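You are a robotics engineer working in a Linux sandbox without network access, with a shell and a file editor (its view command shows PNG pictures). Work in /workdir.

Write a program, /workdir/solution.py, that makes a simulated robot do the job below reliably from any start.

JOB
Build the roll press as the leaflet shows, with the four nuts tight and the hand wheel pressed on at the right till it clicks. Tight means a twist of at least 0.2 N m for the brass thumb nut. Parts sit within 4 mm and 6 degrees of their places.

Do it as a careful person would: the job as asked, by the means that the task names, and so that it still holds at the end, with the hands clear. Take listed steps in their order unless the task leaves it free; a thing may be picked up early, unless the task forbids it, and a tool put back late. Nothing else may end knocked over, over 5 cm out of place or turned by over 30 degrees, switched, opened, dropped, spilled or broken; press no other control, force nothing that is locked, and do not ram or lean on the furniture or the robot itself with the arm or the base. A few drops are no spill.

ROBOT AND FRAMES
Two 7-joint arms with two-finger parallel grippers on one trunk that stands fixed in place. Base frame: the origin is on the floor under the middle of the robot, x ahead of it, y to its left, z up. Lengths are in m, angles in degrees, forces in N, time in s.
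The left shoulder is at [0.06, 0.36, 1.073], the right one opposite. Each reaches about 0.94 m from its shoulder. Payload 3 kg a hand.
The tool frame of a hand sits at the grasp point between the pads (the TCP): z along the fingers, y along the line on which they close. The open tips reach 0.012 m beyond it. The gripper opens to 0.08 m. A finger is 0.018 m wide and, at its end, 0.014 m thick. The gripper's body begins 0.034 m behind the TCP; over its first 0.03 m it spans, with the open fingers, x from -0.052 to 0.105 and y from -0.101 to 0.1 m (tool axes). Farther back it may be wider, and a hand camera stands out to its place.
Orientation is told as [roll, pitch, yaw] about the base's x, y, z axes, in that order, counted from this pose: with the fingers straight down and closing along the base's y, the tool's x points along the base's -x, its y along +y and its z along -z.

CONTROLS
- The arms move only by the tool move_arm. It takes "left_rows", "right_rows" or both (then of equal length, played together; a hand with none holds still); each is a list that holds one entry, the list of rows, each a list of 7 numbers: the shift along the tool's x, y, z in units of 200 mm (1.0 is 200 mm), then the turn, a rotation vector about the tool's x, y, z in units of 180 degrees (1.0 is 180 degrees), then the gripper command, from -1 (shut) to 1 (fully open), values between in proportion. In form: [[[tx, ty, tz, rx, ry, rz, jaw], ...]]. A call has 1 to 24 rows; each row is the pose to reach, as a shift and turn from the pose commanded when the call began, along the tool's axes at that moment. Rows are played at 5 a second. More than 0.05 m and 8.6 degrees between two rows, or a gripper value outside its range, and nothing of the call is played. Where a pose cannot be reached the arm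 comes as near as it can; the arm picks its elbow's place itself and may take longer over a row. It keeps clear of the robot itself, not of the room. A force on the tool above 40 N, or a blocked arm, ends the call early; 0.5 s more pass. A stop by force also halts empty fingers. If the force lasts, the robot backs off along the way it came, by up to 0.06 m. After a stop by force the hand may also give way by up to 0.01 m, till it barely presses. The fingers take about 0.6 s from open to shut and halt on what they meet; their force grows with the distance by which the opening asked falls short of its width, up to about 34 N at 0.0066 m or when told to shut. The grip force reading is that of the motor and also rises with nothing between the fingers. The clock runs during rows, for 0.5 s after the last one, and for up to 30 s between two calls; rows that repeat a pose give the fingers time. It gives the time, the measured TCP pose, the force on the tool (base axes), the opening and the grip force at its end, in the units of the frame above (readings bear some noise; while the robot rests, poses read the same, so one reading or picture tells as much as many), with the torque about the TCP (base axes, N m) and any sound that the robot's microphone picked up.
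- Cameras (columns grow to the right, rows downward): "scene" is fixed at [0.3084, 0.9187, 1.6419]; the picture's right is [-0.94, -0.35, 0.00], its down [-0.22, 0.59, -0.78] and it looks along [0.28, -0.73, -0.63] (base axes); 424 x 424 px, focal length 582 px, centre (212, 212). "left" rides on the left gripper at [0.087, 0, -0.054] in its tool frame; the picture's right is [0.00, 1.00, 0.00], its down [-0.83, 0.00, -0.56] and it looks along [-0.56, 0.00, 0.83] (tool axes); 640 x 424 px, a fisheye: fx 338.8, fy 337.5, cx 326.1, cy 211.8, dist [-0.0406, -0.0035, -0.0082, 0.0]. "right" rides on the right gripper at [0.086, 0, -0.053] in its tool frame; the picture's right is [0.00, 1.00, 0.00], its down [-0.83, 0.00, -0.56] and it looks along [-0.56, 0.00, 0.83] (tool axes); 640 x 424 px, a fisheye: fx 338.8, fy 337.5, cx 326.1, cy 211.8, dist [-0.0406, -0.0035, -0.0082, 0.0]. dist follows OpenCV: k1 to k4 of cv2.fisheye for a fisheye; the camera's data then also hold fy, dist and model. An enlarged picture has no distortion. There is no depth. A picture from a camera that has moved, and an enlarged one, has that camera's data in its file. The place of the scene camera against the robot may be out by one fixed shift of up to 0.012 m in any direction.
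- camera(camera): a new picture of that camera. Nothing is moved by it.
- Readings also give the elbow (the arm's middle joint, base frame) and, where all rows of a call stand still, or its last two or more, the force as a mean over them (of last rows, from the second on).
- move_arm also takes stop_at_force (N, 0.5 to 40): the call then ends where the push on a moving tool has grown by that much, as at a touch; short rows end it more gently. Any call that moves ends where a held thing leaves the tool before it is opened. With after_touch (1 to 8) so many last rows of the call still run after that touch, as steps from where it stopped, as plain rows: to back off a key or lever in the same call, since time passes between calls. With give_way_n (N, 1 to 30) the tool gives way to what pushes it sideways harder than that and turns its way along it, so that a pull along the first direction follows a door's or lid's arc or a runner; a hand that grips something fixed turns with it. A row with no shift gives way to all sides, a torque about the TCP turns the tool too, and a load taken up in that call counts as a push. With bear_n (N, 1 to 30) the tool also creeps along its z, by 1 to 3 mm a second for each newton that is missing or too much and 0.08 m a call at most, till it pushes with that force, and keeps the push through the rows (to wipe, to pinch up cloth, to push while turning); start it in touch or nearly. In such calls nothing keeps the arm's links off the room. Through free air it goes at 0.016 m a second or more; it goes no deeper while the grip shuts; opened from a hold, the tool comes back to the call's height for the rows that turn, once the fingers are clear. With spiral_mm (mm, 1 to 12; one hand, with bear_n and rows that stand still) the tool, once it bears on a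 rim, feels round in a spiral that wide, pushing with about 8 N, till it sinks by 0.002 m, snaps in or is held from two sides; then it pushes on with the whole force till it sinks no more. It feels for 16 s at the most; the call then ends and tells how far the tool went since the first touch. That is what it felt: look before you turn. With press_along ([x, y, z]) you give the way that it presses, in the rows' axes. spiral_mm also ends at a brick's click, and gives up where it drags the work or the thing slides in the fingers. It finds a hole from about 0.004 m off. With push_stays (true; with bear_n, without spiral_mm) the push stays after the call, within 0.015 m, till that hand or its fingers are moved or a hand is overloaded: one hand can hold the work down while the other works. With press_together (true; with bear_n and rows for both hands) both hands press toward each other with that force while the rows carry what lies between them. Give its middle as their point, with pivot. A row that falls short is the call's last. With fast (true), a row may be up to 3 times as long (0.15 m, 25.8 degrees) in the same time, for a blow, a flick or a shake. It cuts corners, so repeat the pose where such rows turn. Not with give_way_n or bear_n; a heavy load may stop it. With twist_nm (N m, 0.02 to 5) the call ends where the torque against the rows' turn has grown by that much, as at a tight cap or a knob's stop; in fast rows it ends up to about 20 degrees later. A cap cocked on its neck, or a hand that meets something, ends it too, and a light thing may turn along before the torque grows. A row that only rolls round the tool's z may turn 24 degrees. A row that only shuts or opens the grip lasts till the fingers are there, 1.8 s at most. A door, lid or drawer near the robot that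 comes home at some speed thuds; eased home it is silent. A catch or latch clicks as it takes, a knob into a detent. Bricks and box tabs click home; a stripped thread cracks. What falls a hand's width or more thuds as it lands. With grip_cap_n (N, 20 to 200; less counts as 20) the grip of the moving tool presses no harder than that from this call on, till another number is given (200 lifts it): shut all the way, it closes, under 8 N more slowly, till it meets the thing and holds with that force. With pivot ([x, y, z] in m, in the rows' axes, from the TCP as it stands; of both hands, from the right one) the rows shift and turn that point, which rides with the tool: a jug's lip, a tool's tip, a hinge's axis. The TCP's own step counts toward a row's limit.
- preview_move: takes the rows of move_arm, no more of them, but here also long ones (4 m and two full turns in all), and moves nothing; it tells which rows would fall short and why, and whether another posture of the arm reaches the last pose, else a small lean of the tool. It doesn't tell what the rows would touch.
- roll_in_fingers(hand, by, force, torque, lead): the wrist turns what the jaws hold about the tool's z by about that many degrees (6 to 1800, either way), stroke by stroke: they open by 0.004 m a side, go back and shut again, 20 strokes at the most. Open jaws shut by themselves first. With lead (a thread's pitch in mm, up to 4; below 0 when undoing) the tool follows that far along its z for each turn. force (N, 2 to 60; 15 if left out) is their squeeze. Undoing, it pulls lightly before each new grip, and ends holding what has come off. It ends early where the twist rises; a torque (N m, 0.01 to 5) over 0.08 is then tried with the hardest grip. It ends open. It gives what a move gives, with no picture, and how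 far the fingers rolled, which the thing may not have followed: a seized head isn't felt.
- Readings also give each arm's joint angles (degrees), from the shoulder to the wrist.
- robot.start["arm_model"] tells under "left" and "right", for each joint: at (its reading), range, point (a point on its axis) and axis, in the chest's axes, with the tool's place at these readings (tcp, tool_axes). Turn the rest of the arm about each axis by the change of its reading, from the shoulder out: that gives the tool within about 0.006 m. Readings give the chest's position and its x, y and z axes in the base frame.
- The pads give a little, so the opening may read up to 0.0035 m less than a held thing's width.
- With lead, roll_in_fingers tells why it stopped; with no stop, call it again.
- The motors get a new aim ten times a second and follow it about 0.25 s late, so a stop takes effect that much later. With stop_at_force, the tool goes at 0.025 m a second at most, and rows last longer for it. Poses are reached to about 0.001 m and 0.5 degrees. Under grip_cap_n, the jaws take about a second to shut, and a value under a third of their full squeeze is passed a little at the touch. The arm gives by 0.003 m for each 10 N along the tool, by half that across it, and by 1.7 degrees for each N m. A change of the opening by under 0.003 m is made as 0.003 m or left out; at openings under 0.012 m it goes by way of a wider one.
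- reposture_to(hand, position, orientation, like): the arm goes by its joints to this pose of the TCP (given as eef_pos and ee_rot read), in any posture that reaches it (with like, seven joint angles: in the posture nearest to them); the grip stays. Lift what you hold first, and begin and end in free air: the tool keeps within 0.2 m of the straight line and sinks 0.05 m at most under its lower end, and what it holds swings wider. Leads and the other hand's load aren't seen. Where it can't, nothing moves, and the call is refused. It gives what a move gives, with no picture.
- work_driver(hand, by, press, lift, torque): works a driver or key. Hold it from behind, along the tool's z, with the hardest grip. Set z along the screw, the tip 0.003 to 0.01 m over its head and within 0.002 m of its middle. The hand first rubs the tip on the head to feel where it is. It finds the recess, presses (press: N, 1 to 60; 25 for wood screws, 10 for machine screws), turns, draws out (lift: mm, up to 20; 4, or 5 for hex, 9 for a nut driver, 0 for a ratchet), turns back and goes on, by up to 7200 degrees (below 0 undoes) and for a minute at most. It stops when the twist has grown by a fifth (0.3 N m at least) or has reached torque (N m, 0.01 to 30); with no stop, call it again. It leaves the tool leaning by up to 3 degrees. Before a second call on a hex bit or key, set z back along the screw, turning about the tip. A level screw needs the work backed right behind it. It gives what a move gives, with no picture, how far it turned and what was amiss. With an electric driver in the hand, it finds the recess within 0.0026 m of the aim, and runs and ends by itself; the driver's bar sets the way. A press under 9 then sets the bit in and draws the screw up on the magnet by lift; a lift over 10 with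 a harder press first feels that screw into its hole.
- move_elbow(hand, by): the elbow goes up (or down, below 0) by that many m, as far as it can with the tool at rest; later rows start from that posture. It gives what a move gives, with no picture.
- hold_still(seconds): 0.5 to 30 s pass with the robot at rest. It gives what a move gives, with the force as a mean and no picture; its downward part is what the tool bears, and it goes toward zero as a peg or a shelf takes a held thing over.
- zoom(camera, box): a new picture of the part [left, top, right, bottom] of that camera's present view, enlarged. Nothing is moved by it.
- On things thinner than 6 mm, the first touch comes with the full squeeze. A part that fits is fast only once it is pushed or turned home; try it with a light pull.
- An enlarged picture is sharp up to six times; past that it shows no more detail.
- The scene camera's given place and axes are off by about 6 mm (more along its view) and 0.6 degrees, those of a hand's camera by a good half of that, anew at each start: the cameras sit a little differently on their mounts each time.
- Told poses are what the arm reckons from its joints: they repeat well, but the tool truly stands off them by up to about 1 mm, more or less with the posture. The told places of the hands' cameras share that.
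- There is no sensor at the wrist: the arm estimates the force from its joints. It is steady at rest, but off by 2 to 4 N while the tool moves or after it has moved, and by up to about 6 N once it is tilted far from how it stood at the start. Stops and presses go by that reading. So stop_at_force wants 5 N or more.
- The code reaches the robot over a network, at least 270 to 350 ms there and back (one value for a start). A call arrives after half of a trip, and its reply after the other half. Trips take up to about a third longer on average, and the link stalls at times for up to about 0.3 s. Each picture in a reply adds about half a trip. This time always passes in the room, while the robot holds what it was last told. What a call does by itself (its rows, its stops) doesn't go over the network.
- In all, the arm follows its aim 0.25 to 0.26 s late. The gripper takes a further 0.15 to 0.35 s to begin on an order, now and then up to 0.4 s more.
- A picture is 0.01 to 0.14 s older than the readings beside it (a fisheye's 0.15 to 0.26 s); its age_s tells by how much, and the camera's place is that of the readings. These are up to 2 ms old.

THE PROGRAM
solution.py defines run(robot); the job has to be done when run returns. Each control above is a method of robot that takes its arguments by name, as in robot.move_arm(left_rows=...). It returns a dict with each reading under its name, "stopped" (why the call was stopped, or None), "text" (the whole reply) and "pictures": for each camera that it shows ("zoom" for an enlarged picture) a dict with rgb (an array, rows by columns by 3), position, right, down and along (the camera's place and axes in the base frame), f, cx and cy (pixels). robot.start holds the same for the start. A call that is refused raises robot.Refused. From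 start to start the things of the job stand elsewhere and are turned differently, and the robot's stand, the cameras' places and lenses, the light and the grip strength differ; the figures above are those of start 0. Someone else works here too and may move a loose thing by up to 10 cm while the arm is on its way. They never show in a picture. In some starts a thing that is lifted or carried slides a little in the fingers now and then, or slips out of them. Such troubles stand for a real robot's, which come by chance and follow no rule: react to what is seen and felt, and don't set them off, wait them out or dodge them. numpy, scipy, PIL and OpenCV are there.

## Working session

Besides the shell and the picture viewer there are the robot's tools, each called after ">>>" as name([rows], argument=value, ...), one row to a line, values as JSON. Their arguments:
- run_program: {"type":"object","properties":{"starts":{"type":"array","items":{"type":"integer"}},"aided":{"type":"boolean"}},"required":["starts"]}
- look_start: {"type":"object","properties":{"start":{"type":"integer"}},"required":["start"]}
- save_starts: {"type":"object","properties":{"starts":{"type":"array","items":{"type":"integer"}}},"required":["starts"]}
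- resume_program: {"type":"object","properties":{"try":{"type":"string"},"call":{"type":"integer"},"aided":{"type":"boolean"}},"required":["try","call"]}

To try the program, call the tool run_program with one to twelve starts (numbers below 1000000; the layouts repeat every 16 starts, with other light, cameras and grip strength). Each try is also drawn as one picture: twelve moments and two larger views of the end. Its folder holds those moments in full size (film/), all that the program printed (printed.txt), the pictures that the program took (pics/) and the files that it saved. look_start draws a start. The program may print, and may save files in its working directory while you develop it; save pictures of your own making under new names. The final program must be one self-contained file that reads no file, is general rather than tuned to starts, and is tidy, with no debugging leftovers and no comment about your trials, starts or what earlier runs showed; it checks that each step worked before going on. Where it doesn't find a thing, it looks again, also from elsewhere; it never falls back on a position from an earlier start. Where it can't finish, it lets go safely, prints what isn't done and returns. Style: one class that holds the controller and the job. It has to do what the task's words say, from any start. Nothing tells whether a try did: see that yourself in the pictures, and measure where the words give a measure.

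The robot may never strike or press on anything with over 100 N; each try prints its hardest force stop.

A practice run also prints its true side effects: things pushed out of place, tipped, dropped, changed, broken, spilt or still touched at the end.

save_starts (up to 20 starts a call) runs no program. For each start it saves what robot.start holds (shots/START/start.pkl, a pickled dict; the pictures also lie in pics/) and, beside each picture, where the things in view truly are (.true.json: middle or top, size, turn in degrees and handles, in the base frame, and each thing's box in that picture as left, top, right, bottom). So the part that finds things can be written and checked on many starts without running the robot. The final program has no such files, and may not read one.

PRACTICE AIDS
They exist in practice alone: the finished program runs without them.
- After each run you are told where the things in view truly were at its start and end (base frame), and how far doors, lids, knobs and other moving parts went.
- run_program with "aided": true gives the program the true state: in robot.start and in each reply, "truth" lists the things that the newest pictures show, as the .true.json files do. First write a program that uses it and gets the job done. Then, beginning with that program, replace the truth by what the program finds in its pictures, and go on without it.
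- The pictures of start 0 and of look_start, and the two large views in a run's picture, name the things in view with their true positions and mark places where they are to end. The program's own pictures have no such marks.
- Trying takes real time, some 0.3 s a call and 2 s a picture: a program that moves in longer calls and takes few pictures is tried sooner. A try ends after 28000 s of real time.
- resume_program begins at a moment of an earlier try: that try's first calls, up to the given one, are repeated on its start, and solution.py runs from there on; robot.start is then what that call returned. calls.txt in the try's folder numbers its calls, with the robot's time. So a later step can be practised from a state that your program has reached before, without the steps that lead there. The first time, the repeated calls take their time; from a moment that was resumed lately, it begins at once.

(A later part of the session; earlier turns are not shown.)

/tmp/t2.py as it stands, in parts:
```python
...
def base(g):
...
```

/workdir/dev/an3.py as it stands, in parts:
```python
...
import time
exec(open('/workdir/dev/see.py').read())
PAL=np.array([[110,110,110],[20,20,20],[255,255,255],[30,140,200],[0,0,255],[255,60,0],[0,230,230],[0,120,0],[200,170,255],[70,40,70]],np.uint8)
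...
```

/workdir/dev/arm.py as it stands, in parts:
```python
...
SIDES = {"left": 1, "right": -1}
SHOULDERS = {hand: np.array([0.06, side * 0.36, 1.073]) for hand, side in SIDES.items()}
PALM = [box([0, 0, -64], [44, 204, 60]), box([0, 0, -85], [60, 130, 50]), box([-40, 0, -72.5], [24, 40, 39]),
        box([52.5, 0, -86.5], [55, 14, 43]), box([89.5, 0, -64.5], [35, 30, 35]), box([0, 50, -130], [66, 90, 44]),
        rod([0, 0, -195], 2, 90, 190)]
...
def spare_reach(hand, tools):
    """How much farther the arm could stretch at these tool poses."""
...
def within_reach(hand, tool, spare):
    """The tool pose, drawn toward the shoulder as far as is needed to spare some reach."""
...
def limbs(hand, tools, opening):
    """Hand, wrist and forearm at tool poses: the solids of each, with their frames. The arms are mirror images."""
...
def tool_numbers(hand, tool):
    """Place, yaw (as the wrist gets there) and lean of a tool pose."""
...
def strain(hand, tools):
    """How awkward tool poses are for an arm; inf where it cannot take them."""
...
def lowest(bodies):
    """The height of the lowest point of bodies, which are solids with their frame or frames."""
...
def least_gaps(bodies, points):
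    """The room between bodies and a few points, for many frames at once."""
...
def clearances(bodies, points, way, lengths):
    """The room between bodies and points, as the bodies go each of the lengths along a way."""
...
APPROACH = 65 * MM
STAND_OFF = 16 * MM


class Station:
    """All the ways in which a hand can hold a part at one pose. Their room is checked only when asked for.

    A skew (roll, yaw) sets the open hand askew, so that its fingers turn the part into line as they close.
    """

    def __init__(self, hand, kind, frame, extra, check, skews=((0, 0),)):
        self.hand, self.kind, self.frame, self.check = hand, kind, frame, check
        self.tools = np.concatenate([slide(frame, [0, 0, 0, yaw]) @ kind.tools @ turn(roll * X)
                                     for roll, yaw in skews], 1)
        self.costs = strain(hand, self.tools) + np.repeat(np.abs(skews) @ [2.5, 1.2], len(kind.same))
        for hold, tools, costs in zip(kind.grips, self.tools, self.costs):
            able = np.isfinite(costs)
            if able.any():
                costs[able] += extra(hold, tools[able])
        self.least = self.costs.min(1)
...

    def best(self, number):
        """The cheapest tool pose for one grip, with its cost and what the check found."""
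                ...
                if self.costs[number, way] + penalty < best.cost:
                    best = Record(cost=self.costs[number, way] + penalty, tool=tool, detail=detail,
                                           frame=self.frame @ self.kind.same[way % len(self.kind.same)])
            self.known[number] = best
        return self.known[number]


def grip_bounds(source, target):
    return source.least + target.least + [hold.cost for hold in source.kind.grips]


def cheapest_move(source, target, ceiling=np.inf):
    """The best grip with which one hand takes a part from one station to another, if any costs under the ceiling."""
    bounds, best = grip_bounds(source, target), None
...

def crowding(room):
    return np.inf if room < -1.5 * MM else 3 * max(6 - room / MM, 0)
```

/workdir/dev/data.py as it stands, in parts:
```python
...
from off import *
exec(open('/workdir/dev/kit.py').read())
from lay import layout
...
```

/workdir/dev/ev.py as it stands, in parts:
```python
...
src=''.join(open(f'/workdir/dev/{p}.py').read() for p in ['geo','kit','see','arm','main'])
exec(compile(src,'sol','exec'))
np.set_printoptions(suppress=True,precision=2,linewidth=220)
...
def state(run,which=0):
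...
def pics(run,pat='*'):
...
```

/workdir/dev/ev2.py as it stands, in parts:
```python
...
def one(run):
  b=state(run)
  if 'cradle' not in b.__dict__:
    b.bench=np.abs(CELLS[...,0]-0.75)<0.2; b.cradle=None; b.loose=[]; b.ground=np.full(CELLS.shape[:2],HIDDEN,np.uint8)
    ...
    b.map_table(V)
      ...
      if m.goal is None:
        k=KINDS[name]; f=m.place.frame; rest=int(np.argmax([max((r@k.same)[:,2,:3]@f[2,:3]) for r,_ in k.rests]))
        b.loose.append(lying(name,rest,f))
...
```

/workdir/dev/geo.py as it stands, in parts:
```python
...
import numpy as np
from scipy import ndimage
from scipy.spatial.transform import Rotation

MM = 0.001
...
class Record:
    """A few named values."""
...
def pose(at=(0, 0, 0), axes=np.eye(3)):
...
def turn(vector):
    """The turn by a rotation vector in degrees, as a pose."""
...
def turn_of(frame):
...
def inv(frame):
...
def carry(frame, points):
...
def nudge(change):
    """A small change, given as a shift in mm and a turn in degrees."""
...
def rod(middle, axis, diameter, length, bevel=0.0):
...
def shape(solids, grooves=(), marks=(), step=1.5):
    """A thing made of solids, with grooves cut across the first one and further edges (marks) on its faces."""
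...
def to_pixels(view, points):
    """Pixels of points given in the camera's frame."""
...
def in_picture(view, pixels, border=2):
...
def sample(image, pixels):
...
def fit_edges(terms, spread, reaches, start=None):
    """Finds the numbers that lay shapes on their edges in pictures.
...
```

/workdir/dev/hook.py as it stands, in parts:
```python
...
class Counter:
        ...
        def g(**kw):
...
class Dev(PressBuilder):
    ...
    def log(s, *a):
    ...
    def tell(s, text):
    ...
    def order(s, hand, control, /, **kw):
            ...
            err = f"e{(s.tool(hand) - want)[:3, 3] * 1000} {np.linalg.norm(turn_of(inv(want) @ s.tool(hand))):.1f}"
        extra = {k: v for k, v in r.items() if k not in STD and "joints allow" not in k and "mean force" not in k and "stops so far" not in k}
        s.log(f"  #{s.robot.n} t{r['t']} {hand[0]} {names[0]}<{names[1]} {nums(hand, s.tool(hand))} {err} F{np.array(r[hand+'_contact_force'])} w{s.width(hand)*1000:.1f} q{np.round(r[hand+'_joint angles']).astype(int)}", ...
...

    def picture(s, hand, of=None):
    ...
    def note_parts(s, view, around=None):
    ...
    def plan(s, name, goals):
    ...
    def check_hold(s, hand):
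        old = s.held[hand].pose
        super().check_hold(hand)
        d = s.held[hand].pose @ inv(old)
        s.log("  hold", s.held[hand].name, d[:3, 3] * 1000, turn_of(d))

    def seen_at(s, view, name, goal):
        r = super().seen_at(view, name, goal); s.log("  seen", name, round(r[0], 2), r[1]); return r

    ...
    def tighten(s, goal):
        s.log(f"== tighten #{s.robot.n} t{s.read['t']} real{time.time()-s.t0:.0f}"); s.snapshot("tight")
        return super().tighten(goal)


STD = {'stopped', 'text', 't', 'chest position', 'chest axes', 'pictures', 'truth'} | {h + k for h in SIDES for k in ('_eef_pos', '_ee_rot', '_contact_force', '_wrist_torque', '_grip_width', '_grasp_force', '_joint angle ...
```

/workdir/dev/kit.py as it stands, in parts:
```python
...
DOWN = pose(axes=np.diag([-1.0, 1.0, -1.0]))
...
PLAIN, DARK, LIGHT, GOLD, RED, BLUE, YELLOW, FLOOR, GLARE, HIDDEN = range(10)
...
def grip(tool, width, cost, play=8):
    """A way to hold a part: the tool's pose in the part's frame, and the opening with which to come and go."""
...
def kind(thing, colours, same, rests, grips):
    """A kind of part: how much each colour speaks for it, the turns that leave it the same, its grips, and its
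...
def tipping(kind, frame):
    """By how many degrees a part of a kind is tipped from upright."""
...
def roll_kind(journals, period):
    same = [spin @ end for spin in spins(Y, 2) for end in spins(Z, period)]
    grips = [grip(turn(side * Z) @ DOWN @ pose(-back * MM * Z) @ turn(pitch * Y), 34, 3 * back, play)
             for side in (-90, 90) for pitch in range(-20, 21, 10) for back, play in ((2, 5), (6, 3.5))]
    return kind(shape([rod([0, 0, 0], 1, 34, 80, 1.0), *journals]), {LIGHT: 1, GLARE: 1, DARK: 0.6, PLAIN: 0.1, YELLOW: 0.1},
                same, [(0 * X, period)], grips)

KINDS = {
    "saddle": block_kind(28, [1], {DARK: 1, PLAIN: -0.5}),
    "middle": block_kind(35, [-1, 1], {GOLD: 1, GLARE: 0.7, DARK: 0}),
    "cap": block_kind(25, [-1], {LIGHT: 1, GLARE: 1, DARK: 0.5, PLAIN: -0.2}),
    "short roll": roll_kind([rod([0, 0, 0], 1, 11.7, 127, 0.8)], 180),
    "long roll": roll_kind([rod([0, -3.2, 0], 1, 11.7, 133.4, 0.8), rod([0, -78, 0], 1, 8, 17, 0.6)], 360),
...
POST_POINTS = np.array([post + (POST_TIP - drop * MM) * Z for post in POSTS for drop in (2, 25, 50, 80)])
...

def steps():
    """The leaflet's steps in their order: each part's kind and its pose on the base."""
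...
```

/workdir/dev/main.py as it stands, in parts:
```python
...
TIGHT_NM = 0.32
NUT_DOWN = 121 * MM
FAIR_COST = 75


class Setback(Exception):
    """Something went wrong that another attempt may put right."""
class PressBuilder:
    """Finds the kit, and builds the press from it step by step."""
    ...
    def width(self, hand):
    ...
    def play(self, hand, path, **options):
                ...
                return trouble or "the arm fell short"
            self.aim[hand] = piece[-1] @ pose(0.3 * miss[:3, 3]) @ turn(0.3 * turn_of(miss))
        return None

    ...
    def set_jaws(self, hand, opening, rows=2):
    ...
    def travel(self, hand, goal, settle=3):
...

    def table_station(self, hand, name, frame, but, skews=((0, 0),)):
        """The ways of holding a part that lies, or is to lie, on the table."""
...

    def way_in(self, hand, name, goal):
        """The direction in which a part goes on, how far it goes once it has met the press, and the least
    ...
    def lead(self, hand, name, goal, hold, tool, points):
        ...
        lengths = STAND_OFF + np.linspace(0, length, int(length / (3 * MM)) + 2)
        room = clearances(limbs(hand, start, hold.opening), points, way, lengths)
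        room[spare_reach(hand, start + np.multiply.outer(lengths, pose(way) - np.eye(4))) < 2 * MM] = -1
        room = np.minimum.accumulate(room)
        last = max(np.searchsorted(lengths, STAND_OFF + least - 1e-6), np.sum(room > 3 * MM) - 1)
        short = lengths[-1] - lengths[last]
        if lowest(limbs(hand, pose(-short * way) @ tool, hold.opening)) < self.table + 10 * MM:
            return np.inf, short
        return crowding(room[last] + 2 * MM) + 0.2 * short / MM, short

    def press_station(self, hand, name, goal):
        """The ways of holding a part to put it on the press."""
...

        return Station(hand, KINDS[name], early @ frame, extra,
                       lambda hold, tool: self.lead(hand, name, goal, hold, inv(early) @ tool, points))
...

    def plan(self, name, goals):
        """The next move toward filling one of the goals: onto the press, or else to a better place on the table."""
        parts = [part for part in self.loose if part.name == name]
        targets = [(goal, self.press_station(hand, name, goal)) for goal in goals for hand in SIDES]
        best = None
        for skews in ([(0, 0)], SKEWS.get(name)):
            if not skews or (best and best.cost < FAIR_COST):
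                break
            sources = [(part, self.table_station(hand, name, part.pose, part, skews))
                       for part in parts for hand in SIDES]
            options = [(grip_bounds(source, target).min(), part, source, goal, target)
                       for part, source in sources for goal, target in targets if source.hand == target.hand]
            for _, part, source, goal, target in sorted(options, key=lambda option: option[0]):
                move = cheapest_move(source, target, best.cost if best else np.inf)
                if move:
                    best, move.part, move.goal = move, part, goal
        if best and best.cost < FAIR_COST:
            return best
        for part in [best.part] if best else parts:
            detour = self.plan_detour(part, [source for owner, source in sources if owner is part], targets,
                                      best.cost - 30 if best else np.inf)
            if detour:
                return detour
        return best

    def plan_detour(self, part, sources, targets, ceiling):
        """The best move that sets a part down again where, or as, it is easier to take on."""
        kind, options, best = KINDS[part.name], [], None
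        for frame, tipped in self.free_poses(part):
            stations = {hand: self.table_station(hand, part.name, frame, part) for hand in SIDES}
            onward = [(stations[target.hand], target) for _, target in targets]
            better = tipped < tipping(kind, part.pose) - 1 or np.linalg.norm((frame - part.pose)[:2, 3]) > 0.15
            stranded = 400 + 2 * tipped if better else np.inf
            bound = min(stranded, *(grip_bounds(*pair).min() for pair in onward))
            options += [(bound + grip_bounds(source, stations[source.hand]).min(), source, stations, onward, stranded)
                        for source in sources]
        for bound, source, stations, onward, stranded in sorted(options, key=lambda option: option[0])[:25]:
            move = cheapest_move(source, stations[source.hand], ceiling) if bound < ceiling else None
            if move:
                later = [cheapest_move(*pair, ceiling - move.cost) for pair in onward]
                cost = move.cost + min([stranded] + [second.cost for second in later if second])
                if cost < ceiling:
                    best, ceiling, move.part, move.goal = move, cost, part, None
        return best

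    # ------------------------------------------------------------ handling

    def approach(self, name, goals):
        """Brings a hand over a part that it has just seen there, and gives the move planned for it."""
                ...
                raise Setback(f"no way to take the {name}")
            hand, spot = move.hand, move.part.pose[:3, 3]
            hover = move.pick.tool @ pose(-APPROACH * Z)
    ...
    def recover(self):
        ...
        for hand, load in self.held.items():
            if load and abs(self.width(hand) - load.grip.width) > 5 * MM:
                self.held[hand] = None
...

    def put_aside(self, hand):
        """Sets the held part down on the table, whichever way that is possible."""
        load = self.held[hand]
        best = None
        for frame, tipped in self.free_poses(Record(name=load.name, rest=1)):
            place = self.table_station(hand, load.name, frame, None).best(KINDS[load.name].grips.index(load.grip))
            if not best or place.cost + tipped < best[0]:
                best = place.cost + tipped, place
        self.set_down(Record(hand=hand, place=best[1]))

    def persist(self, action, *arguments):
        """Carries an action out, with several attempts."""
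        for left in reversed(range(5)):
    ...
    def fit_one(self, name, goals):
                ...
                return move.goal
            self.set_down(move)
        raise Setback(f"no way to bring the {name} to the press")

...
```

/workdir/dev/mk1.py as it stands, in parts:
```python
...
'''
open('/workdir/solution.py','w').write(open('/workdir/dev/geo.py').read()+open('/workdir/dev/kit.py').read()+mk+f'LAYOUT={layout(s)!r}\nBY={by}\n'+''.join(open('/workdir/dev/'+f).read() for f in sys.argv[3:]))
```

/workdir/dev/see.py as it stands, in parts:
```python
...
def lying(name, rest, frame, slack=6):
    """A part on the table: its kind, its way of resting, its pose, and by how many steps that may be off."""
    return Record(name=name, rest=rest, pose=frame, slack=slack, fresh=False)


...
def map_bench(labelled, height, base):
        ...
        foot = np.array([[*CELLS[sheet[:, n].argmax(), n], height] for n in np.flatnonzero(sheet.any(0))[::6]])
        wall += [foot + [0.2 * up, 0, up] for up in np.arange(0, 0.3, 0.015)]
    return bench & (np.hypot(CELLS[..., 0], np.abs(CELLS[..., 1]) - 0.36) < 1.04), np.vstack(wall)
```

View /workdir/v/a.png

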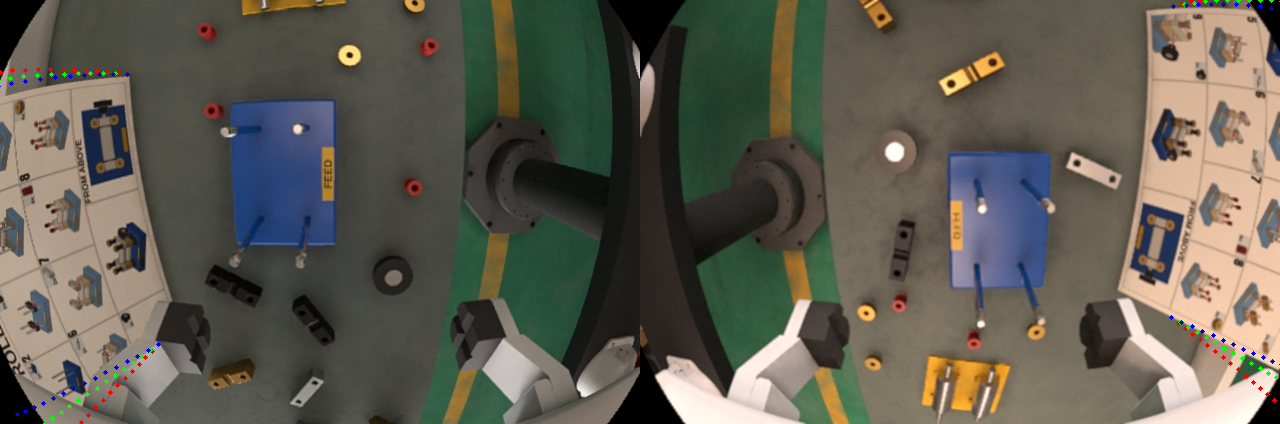

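```bash
cd /workdir && cat > /tmp/a.py <<'EOF'
exec(open('/workdir/dev/ev.py').read())
from scipy.optimize import minimize
for r in ('007_start11','007_start1','007_start0','007_start7','007_start5'):
    b=state('runs/'+r); V=pics('runs/'+r,'survey_views')
    for v in V: v.eye=v.told@b.fix[v.hand]
    b.bench=np.abs(CELLS[...,0]-0.75)<0.2
    labelled=[label_table(v,b.table,b.covers(v),b.bench) for v in V]
    bench,wall=map_bench(labelled,b.table,b.base['left'][:3,3])
    foot=wall[np.abs(wall[:,2]-b.table)<1e-6][4:-4]; k,c=np.polyfit(foot[:,1],foot[:,0],1)
    ys=np.linspace(-0.2,0.1,150)*0+np.linspace(max(foot[0,1],-0.15),min(foot[-1,1],0.2),150); up=np.linspace(0.01,0.11,60)
    def ncc(p):
        P=np.stack([p[1]*MM+c+k*ys[None]+p[0]*up[:,None],ys[None]+0*up[:,None],b.table+up[:,None]+0*ys[None]],-1)
        I=[];m=np.ones(P.shape[:2],bool)
        for v in (V[1],V[3]):
            px=to_pixels(v,carry(inv(v.eye),P)); I.append(cv2.GaussianBlur(sample(v.lab,px)[...,0],(0,0),1.5)); m&=in_picture(v,px)&(px[...,1]<300)
        return np.corrcoef(I[0][m],I[1][m])[0,1] if m.sum()>300 else -1
    best=max((ncc((l,d)),l,d) for l in np.arange(0,1.6,0.05) for d in range(-12,13,2))
    print(r,round(c,3),round(k,2),np.round(best,2))
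EOF
python3 /tmp/a.py
```

```text
007_start11 0.974 -0.13 [ 0.98  0.6  -4.  ]
007_start1 0.985 0.01 [  0.97   0.45 -12.  ]
007_start0 0.971 0.03 [0.99 0.55 0.  ]
007_start7 0.966 -0.06 [  0.81   0.25 -12.  ]
007_start5 0.93 0.21 [ 0.96  0.65 -2.  ]
```

```bash
cd /workdir && cat > /tmp/a.py <<'EOF'
exec(open('/workdir/dev/ev.py').read())
for r,i in (('009_start5',2),('009_start0',2),('009_start5',2)):
  b=state('runs/'+r,i); goal=steps()[1][0][1]
  if r=='009_start5' and 'done' in globals():
      for h in SIDES: b.base[h][1,3]+=0.1
  done=1
  for hand in SIDES:
    st=b.press_station(hand,'short roll',goal); res=sorted(((st.best(n).cost+g.cost,n) for n,g in enumerate(st.kind.grips)))[:3]
    for c,n in res:
        if not np.isfinite(c): continue
        t=st.best(n).tool; G=[]
        for k,(solids,f) in enumerate(limbs(hand,t,st.kind.grips[n].opening)):
            for m,sd in enumerate(solids): G.append((round(clearances([([sd],f)],b.obstacles(hand),Z,np.linspace(0,.12,40)).min()*1000,1),k,m))
        print(r,hand,round(c),n,tool_numbers(hand,t).round(3),'sp',round(spare_reach(hand,t)*1000),[tuple(map(float,g)) for g in sorted(G)[:4]])
EOF
python3 /tmp/a.py
```

```text
009_start5 left 36 14 [  0.779  -0.      0.81  -90.104  -0.011  -6.   ] sp 19 [(-3.0, 0.0, 8.0), (5.3, 0.0, 9.0), (5.5, 0.0, 12.0), (20.0, 0.0, 0.0)]
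009_start5 left 36 4 [  0.779  -0.      0.81  -90.104  -0.011  -6.   ] sp 19 [(-3.0, 0.0, 8.0), (5.3, 0.0, 9.0), (5.5, 0.0, 12.0), (20.0, 0.0, 0.0)]
009_start5 left 47 15 [  0.779  -0.      0.814 -90.104  -0.011  -6.   ] sp 20 [(-3.0, 0.0, 8.0), (5.3, 0.0, 9.0), (5.5, 0.0, 12.0), (20.0, 0.0, 0.0)]
009_start5 right 37 4 [ 0.781  0.     0.809 89.712 -0.03  -6.   ] sp 18 [(-3.0, 0.0, 8.0), (5.3, 0.0, 9.0), (5.5, 0.0, 12.0), (20.0, 0.0, 0.0)]
009_start5 right 37 14 [ 0.781  0.     0.809 89.712 -0.03  -6.   ] sp 18 [(-3.0, 0.0, 8.0), (5.3, 0.0, 9.0), (5.5, 0.0, 12.0), (20.0, 0.0, 0.0)]
009_start5 right 49 5 [ 0.78   0.     0.813 89.712 -0.03  -6.   ] sp 18 [(-3.0, 0.0, 8.0), (5.3, 0.0, 9.0), (5.5, 0.0, 12.0), (20.0, 0.0, 0.0)]
009_start0 left 48 14 [  0.779  -0.101   0.809 -90.208  -0.153 -42.   ] sp 37 [(-3.6, 0.0, 8.0), (-2.9, 0.0, 0.0), (7.2, 0.0, 1.0), (8.8, 0.0, 9.0)]
009_start0 left 48 4 [  0.779  -0.101   0.809 -90.208  -0.153 -42.   ] sp 37 [(-3.6, 0.0, 8.0), (-2.9, 0.0, 0.0), (7.2, 0.0, 1.0), (8.8, 0.0, 9.0)]
009_start0 left 55 12 [  0.779  -0.101   0.809 -93.273 -10.729 -33.598] sp 38 [(-2.6, 0.0, 9.0), (-1.7, 0.0, 12.0), (0.0, 0.0, 7.0), (0.5, 0.0, 11.0)]
009_start0 right 9 4 [ 0.78  -0.101  0.811 89.974  0.    -0.   ] sp 40 [(3.1, 0.0, 8.0), (9.6, 0.0, 12.0), (20.0, 0.0, 0.0), (20.0, 0.0, 1.0)]
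009_start0 right 9 14 [ 0.78  -0.101  0.811 89.974  0.    -0.   ] sp 40 [(3.1, 0.0, 8.0), (9.6, 0.0, 12.0), (20.0, 0.0, 0.0), (20.0, 0.0, 1.0)]
009_start0 right 21 5 [ 0.78  -0.101  0.815 89.974  0.    -0.   ] sp 40 [(3.1, 0.0, 8.0), (10.2, 0.0, 12.0), (20.0, 0.0, 0.0), (20.0, 0.0, 1.0)]
009_start5 left 9 4 [  0.779   0.1     0.81  -90.104   0.     -0.   ] sp 40 [(3.1, 0.0, 8.0), (9.6, 0.0, 12.0), (20.0, 0.0, 0.0), (20.0, 0.0, 1.0)]
009_start5 left 9 14 [  0.779   0.1     0.81  -90.104   0.     -0.   ] sp 40 [(3.1, 0.0, 8.0), (9.6, 0.0, 12.0), (20.0, 0.0, 0.0), (20.0, 0.0, 1.0)]
009_start5 left 21 5 [  0.779   0.1     0.814 -90.104   0.     -0.   ] sp 40 [(3.1, 0.0, 8.0), (10.2, 0.0, 12.0), (20.0, 0.0, 0.0), (20.0, 0.0, 1.0)]
009_start5 right 48 4 [  0.779   0.1     0.809  89.712  -0.211 -41.999] sp 36 [(-3.6, 0.0, 8.0), (-2.9, 0.0, 0.0), (2.9, 0.0, 6.0), (7.2, 0.0, 1.0)]
009_start5 right 48 14 [  0.779   0.1     0.809  89.712  -0.211 -41.999] sp 36 [(-3.6, 0.0, 8.0), (-2.9, 0.0, 0.0), (2.9, 0.0, 6.0), (7.2, 0.0, 1.0)]
009_start5 right 55 2 [  0.78    0.1     0.809  92.777  10.437 -33.69 ] sp 38 [(-2.6, 0.0, 9.0), (-1.7, 0.0, 12.0), (0.0, 0.0, 7.0), (0.5, 0.0, 11.0)]
```

```bash
cd /workdir && python3 - <<'EOF'
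import re
def sub(path, old, new, count=1):
    s=open(path).read(); assert old in s, (path, old[:60]); open(path,'w').write(s.replace(old,new,count))
def between(path, a, b, new):
    s=open(path).read(); i=s.index(a); j=s.index(b,i) if b else len(s); open(path,'w').write(s[:i]+new+s[j:])

sub('dev/geo.py','from scipy import ndimage\n','from scipy import ndimage, optimize\n')
sub('dev/see.py','[0.2 * up, 0, up]','[0.5 * up, 0, up]')
between('dev/kit.py','SKEWS = ','POSTS = ','')
between('dev/kit.py','    grips = [grip(turn(side * Z)','    return kind(shape([rod([0, 0, 0], 1, 34','''    grips = [grip(turn(side * Z) @ DOWN @ nudge([along, 0, -back, 0, pitch, 0]), 34, 3 * back + along / 2, play)
             for side in range(-90, period - 90, 180) for along in (0, 9) for pitch in range(-20, 21, 10)
             for back, play in ((2, 5), (6, 3.5))]
''')
sub('dev/kit.py','''def steps():''','''def one_grip(name, hold):
    """A kind of part for which one grip alone comes into question, if one is given."""
    kind = KINDS[name]
    return Record(**{**vars(kind), "grips": [hold], "tools": (kind.same @ hold.tool)[None]}) if hold else kind


def nearest(frames, frame):
    """Of several poses, the one that is turned least from a given one."""
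    return frames[(frames[:, :3, :3] * frame[:3, :3]).sum((1, 2)).argmax()]


def steps():''')
between('dev/arm.py','class Station:','    def best(self, number):','''class Station:
    """All the ways in which a hand can hold a part at one pose. Their room is checked only when asked for."""

    def __init__(self, hand, kind, frame, extra, check):
        self.hand, self.kind, self.frame, self.check = hand, kind, frame, check
        self.tools = frame @ kind.tools
        self.costs = strain(hand, self.tools)
        for hold, tools, costs in zip(kind.grips, self.tools, self.costs):
            able = np.isfinite(costs)
            if able.any():
                costs[able] += extra(hold, tools[able])
        self.least = self.costs.min(1)
        self.known = {}

''')
sub('dev/arm.py','''                    best = Record(cost=self.costs[number, way] + penalty, tool=tool, detail=detail,
                                           frame=self.frame @ self.kind.same[way % len(self.kind.same)])
            self.known[number] = best
        return self.known[number]
''','''                    best = Record(cost=self.costs[number, way] + penalty, tool=tool, detail=detail,
                                  frame=self.frame @ self.kind.same[way])
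            self.known[number] = best
        return self.known[number]

    def close_to(self, tool):
        """The cheapest tool pose for the first grip among those that are turned little from a given one."""
        cosines = ((self.tools[..., :3, :3] * tool[:3, :3]).sum((-1, -2)) - 1) / 2
        angles = np.degrees(np.arccos(np.clip(cosines, -1, 1)))
        self.costs += np.where(angles < 35, angles, np.inf)
        return self.best(0)
''')
between('dev/arm.py','def crowding(room):',None,'''def crowding(room):
    """The cost of having little room."""
    return 3 * max(6 - room / MM, 0) + 20 * max(1 - room / MM, 0)
''')
sub('dev/arm.py','STAND_OFF = 16 * MM','STAND_OFF = 16 * MM\nGRAZE = -3 * MM')

M='dev/main.py'
sub(M,'NUT_DOWN = 121 * MM','NUT_DOWN = 120 * MM')
sub(M,'''            self.aim[hand] = piece[-1] @ pose(0.3 * miss[:3, 3]) @ turn(0.3 * turn_of(miss))
''','''            if np.linalg.norm(miss[:3, 3]) < 3 * MM:
                self.aim[hand] = piece[-1] @ pose(0.3 * miss[:3, 3]) @ turn(0.3 * turn_of(miss))
''')
between(M,'    def table_station(','    def way_in(','''    def table_station(self, hand, name, frame, but, hold=None):
        """The ways of holding a part that lies, or is to lie, on the table."""
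        kind, points = one_grip(name, hold), self.obstacles(hand, but)
        points = points[np.linalg.norm(points[:, :2] - frame[:2, 3], axis=1) < 0.45]
        own, posts = carry(frame, kind.points), carry(self.base[hand], POST_POINTS)

        def extra(hold, tools):
            bodies, hovers = limbs(hand, tools, hold.opening), pose(APPROACH * Z) @ tools
            able = (lowest(bodies) > self.table + 2 * MM) & (spare_reach(hand, hovers) > 2 * MM)
            able[able] = least_gaps([(solids, frames[able]) for solids, frames in bodies], posts) > 3 * MM
            away = np.linalg.norm((hovers - self.aim[hand])[:, :3], axis=(1, 2))
            return np.where(able, self.shun(hand, tools) + 8 * np.minimum(away, 0.4) + away, np.inf)

        def check(hold, tool):
            if clearances([(PALM, tool)], own, Z, np.zeros(1))[0] < 3 * MM:
                return np.inf, None
            room = clearances(limbs(hand, tool, hold.opening), points, Z, np.linspace(0, APPROACH, 6)).min()
            return crowding(room) if room > GRAZE else np.inf, None

        return Station(hand, kind, frame, extra, check)

    def cornered_station(self, hand, part):
        """The best way to take a part that no plain grip reaches well: off its middle, or with the open hand
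        askew, so that the fingers turn the part into line as they close."""
        kind, points = KINDS[part.name], self.obstacles(hand)
        points = points[np.linalg.norm(points[:, :2] - part.pose[:2, 3], axis=1) < 0.35]
        downward = ((part.pose @ kind.tools)[..., 2, 2] < -0.999).any(1)
        plain = min(itertools.compress(kind.grips, downward), key=lambda hold: hold.cost)
        seeds = [tool for tool in part.pose @ kind.same @ plain.tool if tool[2, 2] < -0.999]
        end = np.clip(carry(inv(plain.tool), kind.points)[:, 0].max() / MM - 10, 0.1, 28)

        def attempt(numbers):
            seed, along, lift, pitch, roll, yaw, wider = numbers
            change = nudge([along, 0, -lift, 0, pitch, 0])
            hold = Record(tool=plain.tool @ change, width=plain.width, cost=0,
                          opening=min(plain.opening + wider * MM, 0.08))
            tool = slide(seeds[int(seed) % len(seeds)] @ change, [0, 0, 0, yaw]) @ turn(roll * X)
            bodies = limbs(hand, tool, hold.opening)
            lack = max(4 * MM - spare_reach(hand, tool), 0) + max(self.table + 2 * MM - lowest(bodies), 0)
            cost = strain(hand, tool) + self.shun(hand, tool) + np.abs(numbers[1:]) @ [1, 3, 0, 1.5, 0.8, 0.2]
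            if lack or not np.isfinite(cost):
                return Record(cost=2000 + lack / MM, room=-1)
            room = clearances(bodies, points, Z, np.linspace(0, APPROACH, 6)).min()
            return Record(cost=cost + crowding(room), room=room, tool=tool, hold=hold)

        bounds = [(0, len(seeds)), (-end, end), (0, 6), (-45, 45), (-20, 20), (-24, 24), (0, 14)]
        pick = attempt(optimize.differential_evolution(lambda numbers: attempt(numbers).cost, bounds, popsize=14,
                                                       maxiter=45, seed=len(self.shunned), polish=False).x)
        if pick.room < GRAZE:
            return None
        return Record(hand=hand, kind=one_grip(part.name, pick.hold), least=np.array([pick.cost]),
                      best=lambda _: pick)

''')
between(M,'        room = clearances(limbs(hand, start, hold.opening)','    def press_station(','''        room = clearances(limbs(hand, start, hold.opening), points, way, lengths)
        spare = np.minimum.accumulate(spare_reach(hand, start + np.multiply.outer(lengths, pose(way) - np.eye(4))))
        room = np.minimum.accumulate(np.where(spare > MM, room, -1))
        last = max(np.searchsorted(lengths, STAND_OFF + least - 1e-6), np.sum(room > 3 * MM) - 1)
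        short = lengths[-1] - lengths[last]
        if room[last] < GRAZE or lowest(limbs(hand, pose(-short * way) @ tool, hold.opening)) < self.table + 10 * MM:
            return np.inf, short
        return crowding(room[last] + MM) + 0.2 * short / MM + 2 * max(10 - spare[last] / MM, 0), short

''')
sub(M,'def press_station(self, hand, name, goal):','def press_station(self, hand, name, goal, hold=None):')
sub(M,'return Station(hand, KINDS[name], early @ frame, extra,','return Station(hand, one_grip(name, hold), early @ frame, extra,')
between(M,'    def plan(self, name, goals):','    def plan_detour(','''    def plan(self, name, goals):
        """The next move toward filling one of the goals: onto the press, or else to a better place on the table."""
        parts = [part for part in self.loose if part.name == name]
        targets = [(goal, self.press_station(hand, name, goal)) for goal in goals for hand in SIDES]
        sources = {part: [self.table_station(hand, name, part.pose, part) for hand in SIDES] for part in parts}
        options = [(grip_bounds(source, target).min(), part, source, goal, target) for part in parts
                   for source in sources[part] for goal, target in targets if source.hand == target.hand]
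        best = None
        for _, part, source, goal, target in sorted(options, key=lambda option: option[0]):
            move = cheapest_move(source, target, best.cost if best else np.inf)
            if move:
                best, move.part, move.goal = move, part, goal
        for part in [best.part] if best else parts:
            if not best or best.cost > FAIR_COST:
                best = self.plan_detour(part, sources[part], targets, best.cost if best else np.inf) or best
            if not best or best.cost > 2 * FAIR_COST:
                hands = [hand for hand in SIDES if np.linalg.norm(part.pose[:3, 3] - SHOULDERS[hand]) < 0.99]
                cornered = filter(None, (self.cornered_station(hand, part) for hand in hands))
                best = self.plan_detour(part, list(cornered), targets, best.cost if best else np.inf) or best
            if best:
                break
        return best

''')
between(M,'    def plan_detour(','    # ------------------------------------------------------------ handling','''    def plan_detour(self, part, sources, targets, ceiling):
        """The best move that sets a part down again where, or as, it is easier to take on."""
        kind, options, best = KINDS[part.name], [], None
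        for frame, tipped in self.free_poses(part):
            stations = {hand: self.table_station(hand, part.name, frame, part) for hand in SIDES}
            onward = [(stations[target.hand], target) for _, target in targets]
            better = tipped < tipping(kind, part.pose) - 1 or np.linalg.norm((frame - part.pose)[:2, 3]) > 0.15
            stranded = 400 + 2 * tipped if better else np.inf
            bound = DETOUR_COST + min(stranded, *(grip_bounds(*pair).min() for pair in onward))
            for source in sources:
                station = stations[source.hand] if source.kind is kind else self.table_station(
                    source.hand, part.name, frame, part, source.kind.grips[0])
                options.append((bound + grip_bounds(source, station).min(), source, station, onward, stranded))
        for bound, source, station, onward, stranded in sorted(options, key=lambda option: option[0])[:25]:
            move = cheapest_move(source, station, ceiling) if bound < ceiling else None
            if move:
                later = [cheapest_move(*pair, ceiling - move.cost) for pair in onward]
                move.cost += DETOUR_COST + min([stranded] + [second.cost for second in later if second])
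                if move.cost < ceiling:
                    best, ceiling, move.part, move.goal = move, move.cost, part, None
        return best

''')
sub(M,'FAIR_COST = 75','FAIR_COST = 75\nDETOUR_COST = 30')
between(M,'            hand, spot = move.hand, move.part.pose[:3, 3]','    def seen_at(','''            hand, planned = move.hand, move.part.pose
            self.take_turn(hand)
            self.jaw[hand] = move.grip.opening
            self.travel(hand, pose(APPROACH * Z) @ move.pick.tool)
            self.note_parts(self.picture(hand), planned[:3, 3])
            seen = [part for part in self.loose if part.name == name and part.fresh]
            for part in seen:
                change = inv(planned) @ nearest(part.pose @ KINDS[name].same, planned)
                if np.linalg.norm(change[:3, 3]) < 4 * MM and np.linalg.norm(turn_of(change)) < 5:
                    move.part = part
                    move.pick.tool = within_reach(hand, planned @ change @ inv(planned) @ move.pick.tool, MM)
                    return move
            if move.part in self.loose:
                self.loose.remove(move.part)
                self.shunned.append((hand, move.pick.tool))
            if not seen:
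                self.look_over(hand, planned[:3, 3])
        raise Setback(f"the {name} is never where it was seen")

    def pick_up(self, move):
        hand, part, tool = move.hand, move.part, move.pick.tool
        trouble = self.move(hand, pose(0.6 * APPROACH * Z) @ tool) or self.move(hand, tool, stop_at_force=8)
        if np.linalg.norm((self.tool(hand) - tool)[:3, 3]) < 4 * MM:
            self.set_jaws(hand, 0)
            trouble = abs(self.width(hand) - move.grip.width + MM) > 3 * MM and "the grip is not on the part"
        if trouble:
            self.set_jaws(hand, move.grip.opening)
            self.shift(hand, APPROACH * Z)
            self.shunned.append((hand, tool))
            raise Setback(trouble)
        self.loose.remove(part)
        self.held[hand] = Record(name=part.name, grip=move.grip, pose=inv(move.grip.tool))
        trouble = self.shift(hand, 0.025 * Z, step=0.013)
        if trouble:
            raise Setback(trouble)

    def has_slipped(self, hand):
        return abs(self.width(hand) - self.held[hand].grip.width) > 5 * MM

    def check_hold(self, hand):
        """Finds how the part sits in the fingers. Gives that grip, or None if the picture does not tell."""
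        load, view = self.held[hand], self.picture(hand)
        if self.has_slipped(hand):
            raise Setback(f"the {load.name} has slipped out")
        camera, best = inv(view.eye) @ view.tool, (0.0, load.pose)
        for start in ([0, 0, 0], [0, 6, 0], [0, 12, 0], [6, 3, 0], [-6, 3, 0], [0, 3, 14], [0, 3, -14]):
            rough = nudge([start[0], 0, start[1], 0, start[2], 0]) @ load.pose
            term = (view, KINDS[load.name].shape, lambda numbers: camera @ nudge(numbers) @ rough,
                    in_camera(view, self.covers(view)))
            numbers, (hits,) = fit_edges([term], [5, 0.5, 5, 0.5, 8, 0.5], [5, 4, 3, 2, 1.5, 1, 1])
            best = max(best, (hits.mean(), nudge(numbers) @ rough), key=lambda entry: entry[0])
            if best[0] > 0.75:
                break
        load.share = best[0]
        if best[0] < 0.45:
            return None
        load.pose = best[1]
        return Record(**{**vars(load.grip), "tool": inv(load.pose)})

    def let_go(self, hand, way):
        """Opens the fingers and draws them away."""
        load, self.held[hand] = self.held[hand], None
        self.set_jaws(hand, load.grip.opening, rows=3)
        trouble = self.shift(hand, way, settle=3)
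        if trouble:
            raise Setback(trouble)

    def set_down(self, hand, place):
        """Lowers the held part until it meets the table, and lets go of it."""
        load = self.held[hand]
        self.travel(hand, within_reach(hand, pose(0.03 * Z) @ place.tool, 2 * MM))
        self.check_hold(hand)
        tool = nearest(place.frame @ KINDS[load.name].same @ inv(load.pose), self.aim[hand])
        self.move(hand, within_reach(hand, pose(-MM * Z) @ tool, MM), settle=2, stop_at_force=10)
        self.loose.append(lying(load.name, *resting(KINDS[load.name], place.frame)))
        self.let_go(hand, APPROACH * Z)
        self.note_parts(self.picture(hand), place.frame[:3, 3])

    def feel_in(self, hand, goal):
        """Leads the held part onto the press, trying a little to each side where it butts. Gives how far it went."""
        name = self.held[hand].name
        way, length, least = self.way_in(hand, name, goal)
        left = length
        for x, y in ((0, 0), (0, 0), (0, 1.6), (0, -1.6), (1.4, 0.8), (-1.4, -0.8), (1.4, -0.8), (-1.4, 0.8)):
            hold = self.check_hold(hand)
            place = hold and self.press_station(hand, name, goal, hold).close_to(self.aim[hand])
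            if not place or not np.isfinite(place.cost):
                raise Setback(f"the {name} has slid too far in the fingers")
            seated, short = pose((length - least) * way) @ place.tool, place.detail
            if name == "wheel":
                trouble = self.move(hand, pose(-(length + 3 * MM) * way) @ seated, step=0.02, settle=2)
                if not trouble and self.press_home(hand, way):
                    return length
            else:
                seated = pose([x * MM, y * MM, 0]) @ seated
                end = pose((1.5 * MM * (short == 0) - short) * way) @ seated
                trouble = (self.move(hand, pose(-(left + 6 * MM) * way) @ seated, step=0.02)
                           or self.move(hand, end, stop_at_force=9))
                if self.has_slipped(hand):
                    raise Setback(f"the {name} has slipped out")
                if not trouble or (end - self.tool(hand))[:3, 3] @ way < 4.5 * MM:
                    return length - short
                left = (seated - self.tool(hand))[:3, 3] @ way
            self.shift(hand, -((seated - self.tool(hand))[:3, 3] @ -way + left + 8 * MM) * way, settle=3)
        raise Setback(f"the {name} does not go on")

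    def put_on(self, move):
        hand, goal, name = move.hand, move.goal, move.part.name
        way, _, least = self.way_in(hand, name, goal)
        self.travel(hand, pose(-(least + STAND_OFF) * way) @ move.place.tool)
        depth = self.feel_in(hand, goal)
        self.let_go(hand, -(max(depth, 0.02) + 0.03) * way)
        self.confirm(hand, name, goal)
        self.built.append((name, goal))

    def press_home(self, hand, way):
        """Feels the wheel onto the stub and pushes it home. Tells whether it clicked."""
        rows = [[0.0] * 6 + [-1.0]] * 5
        reply = self.order(hand, "move_arm", **{hand + "_rows": [rows]}, bear_n=26, spiral_mm=4,
                           press_along=(self.aim[hand][:3, :3].T @ way).tolist())
        return "snap" in str(reply.get("heard"))

''')
between(M,'    def put_aside(self, hand):','    def persist(','''    def put_aside(self, hand):
        """Sets the held part down on the table, whichever way that is possible."""
        load = self.held[hand]
        hold = Record(**{**vars(load.grip), "tool": inv(load.pose)})
        places = [(self.table_station(hand, load.name, frame, None, hold).best(0), tipped)
                  for frame, tipped in self.free_poses(Record(name=load.name, rest=1))]
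        place, _ = min(places, key=lambda entry: entry[0].cost + entry[1], default=(Record(cost=np.inf), 0))
        if not np.isfinite(place.cost):
            raise Setback(f"there is no place to set the {load.name} down")
        self.set_down(hand, place)

''')
sub(M,'            self.set_down(move)\n','            self.set_down(move.hand, move.place)\n')
sub(M,'if load and abs(self.width(hand) - load.grip.width) > 5 * MM:','if load and self.has_slipped(hand):')
sub('dev/see.py','''    return Record(name=name, rest=rest, pose=frame, slack=slack, fresh=False)
''','''    return Record(name=name, rest=rest, pose=frame, slack=slack, fresh=False, proof=0, range=np.inf)


def resting(kind, frame):
    """Which of its ways of resting a part has at a pose, and the pose in the terms of that way."""
    frames = frame @ kind.same
    levels = np.array([frames[:, 2, :3] @ rest[2, :3] for rest, _ in kind.rests])
    rest, way = np.unravel_index(levels.argmax(), levels.shape)
    return rest, frames[way]
''')
H='dev/hook.py'
sub(H,'''        super().check_hold(hand)
        d = s.held[hand].pose @ inv(old)
        s.log("  hold", s.held[hand].name, d[:3, 3] * 1000, turn_of(d))''','''        r = super().check_hold(hand)
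        d = s.held[hand].pose @ inv(old)
        s.log("  hold", s.held[hand].name, d[:3, 3] * 1000, turn_of(d), f"s{s.held[hand].share:.2f}")
        return r''')
sub(H,'''        return super().tighten(goal)
''','''        if sum(n == "nut" for n, _ in s.built) > s.NUTS: return
        return super().tighten(goal)

    NUTS = 4
    PROBE = False

    def shift(s, hand, by, **kw):
        if s.PROBE and sys._getframe(1).f_code.co_name == "tighten":
            jaw = s.jaw[hand]; s.set_jaws(hand, 0, rows=4); T = []; t0 = s.tool(hand)
            for k in range(12):
                r = PressBuilder.order(s, hand, "move_arm", **{hand + "_rows": [[[0, 0, 0, 0, 0, (0.25 if k else 0) / 180, -1]] * 3]})
                T.append((round(turn_of(inv(t0) @ s.tool(hand))[2], 1), r[hand + "_wrist_torque"][2], r.get("heard", "")))
                if abs(T[-1][1] - T[0][1]) > 0.55: break
            s.log("  probe", r[hand + "_grasp_force"], " ".join(f"{a}:{b}{c}" for a, b, c in T)); s.set_jaws(hand, jaw, rows=4)
        return super().shift(hand, by, **kw)
''')
sub(H,'if k not in STD and "joints allow"','if k not in STD and not k.startswith("stopped in") and "joints allow"')
EOF
python3 - <<'EOF'
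s=open('/workdir/dev/ev2.py').read()
i=s.index("        k=KINDS[name]; f=m.place.frame"); j=s.index("      else:\n        goals")
s=s[:i]+"        b.loose.append(lying(name,*resting(KINDS[name],m.place.frame)))\n"+s[j:]
s=s.replace("if 'cradle' not in b.__dict__:","if True:")
open('/workdir/dev/ev2.py','w').write(s)
EOF
OMP_NUM_THREADS=1 timeout 570 python3 dev/ev2.py 60 runs/007_*
```

```text
runs/007_start0
  middl l c124 w20 885,109,767 y-56 l36 sp8 -> TABLE 656,58,767 y-120 l36 sp108
  slowest 26.3s
runs/007_start1
  saddl l c62 w20 657,58,760 y-102 l25 sp100 -> press 780,48,910 y-180 l25 sp95
  NO cap
  slowest 18.2s
runs/007_start11
  saddl l c129 w20 856,54,763 y-27 l30 sp23 -> TABLE 640,134,763 y-120 l30 sp148
  middl l c68 w20 880,218,767 y-155 l40 sp44 -> press 779,-151,917 y-180 l40 sp17
  cap l c72 w20 752,376,757 y149 l40 sp176 -> press 779,-151,907 y-180 l40 sp16
  sprin r c145 w18 868,-177,764 y175 l16 sp4 -> TABLE 640,134,764 y105 l7 sp27
  slowest 10.3s
runs/007_start2
  short r c71 w34 905,-345,769 y98 l16 sp4 -> press 779,-99,814 y90 l0 sp40
  middl l c65 w20 612,368,767 y-63 l40 sp166 -> press 780,-152,917 y-180 l40 sp17
  slowest 1.0s
runs/007_start3
  short r c146 w34 907,-258,769 y98 l20 sp6 -> press 779,-8,814 y90 l6 sp23
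  cap l c84 w20 890,135,761 y-43 l30 sp8 -> press 780,-51,910 y0 l30 sp58
  slowest 5.6s
runs/007_start5
  wheel l c74 w51 754,186,765 y-75 l0 sp84 -> TABLE 634,66,765 y-75 l0 sp153
  slowest 5.6s
runs/007_start7
  short r c106 w34 841,-76,765 y-54 l12 sp5 -> TABLE 662,-142,759 y90 l0 sp157
  long  r c60 w34 789,-115,765 y126 l0 sp31 -> TABLE 662,-142,759 y90 l0 sp157
  sprin r c37 w18 706,-241,758 y90 l0 sp140 -> TABLE 634,48,758 y90 l0 sp94
  slowest 5.1s
runs/007_start8
  middl l c112 w20 733,-19,771 y2 l10 sp55 -> press 779,49,921 y0 l10 sp54
  sprin r c115 w18 857,-46,762 y60 l30 sp5 -> press 802,48,912 y0 l30 sp41
  wheel l c77 w51 735,229,766 y-60 l0 sp111 -> TABLE 640,44,766 y-60 l0 sp138
  slowest 5.0s
```

```bash
cd /workdir && cat > /tmp/a.py <<'EOF'
exec(open('/workdir/dev/ev.py').read().replace("exec(compile(src","src=src.replace('        if pick.room < GRAZE:','        global PICK; PICK=pick\\n        if pick.room < GRAZE:').replace('return Record(cost=cost + crowding(room), room=room,','return Record(numbers=numbers.copy(),cost=cost + crowding(room), room=room,')\nexec(compile(src"))
def load(run):
    b=state(run)
    b.bench=np.abs(CELLS[...,0]-0.75)<0.2; b.cradle=None; b.loose=[]; b.ground=np.full(CELLS.shape[:2],HIDDEN,np.uint8)
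    V=pics(run,'survey_views')
    for v in V: v.eye=v.told@b.fix[v.hand]
    b.map_table(V); return b
b=load('runs/007_start1'); part=max((p for p in b.loose if p.name=='cap'),key=lambda p:p.pose[0,3])
for built in (0,1):
  if built:
    for st in steps()[:4]: b.built+=st
    b.loose=[p for p in b.loose if p.name in('cap','spring','nut','wheel')]
  for k in range(3):
    b.shunned=[('x',None)]*k
    t=time.time(); s=b.cornered_station('left',part); G=[]
    for i,(solids,f) in enumerate(limbs('left',PICK.tool,PICK.hold.opening)):
        for m,sd in enumerate(solids): G.append((round(float(clearances([([sd],f)],b.obstacles('left'),Z,np.linspace(0,.065,6)).min()*1000),1),i,m))
    print(built,round(time.time()-t),round(PICK.cost),PICK.numbers.round(0),sorted(G)[:3])
print(part.pose[:3,3], b.base['left'][:3,3],b.table)
EOF
OMP_NUM_THREADS=1 python3 /tmp/a.py
```

```text
0 7 310 [  1. -26.   5.  14. -11.  13.   4.] [(-6.8, 1, 0), (-6.7, 0, 11), (4.6, 0, 7)]
0 7 185 [  1.  25.   6. -17.  13.   1.   1.] [(-2.4, 0, 7), (-1.0, 1, 0), (4.1, 0, 6)]
0 9 267 [  1.  11.   2. -32.   2.   6.   7.] [(-7.4, 0, 7), (-7.3, 1, 0), (-7.2, 0, 12)]
1 14 423 [  1. -16.   5.  24.  -7.  23.   1.] [(-13.2, 0, 12), (-13.1, 0, 11), (-13.1, 1, 0)]
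1 16 323 [  1.   9.   2. -30.   3.   9.   8.] [(-9.7, 0, 7), (-9.7, 1, 0), (-9.6, 0, 10)]
1 13 324 [  1.   7.   5. -31.   3.   9.   3.] [(-9.6, 0, 7), (-9.5, 0, 10), (-9.5, 0, 12)]
[0.901 0.164 0.753] [0.78  0.099 0.78 ] 0.7400910094584391
```

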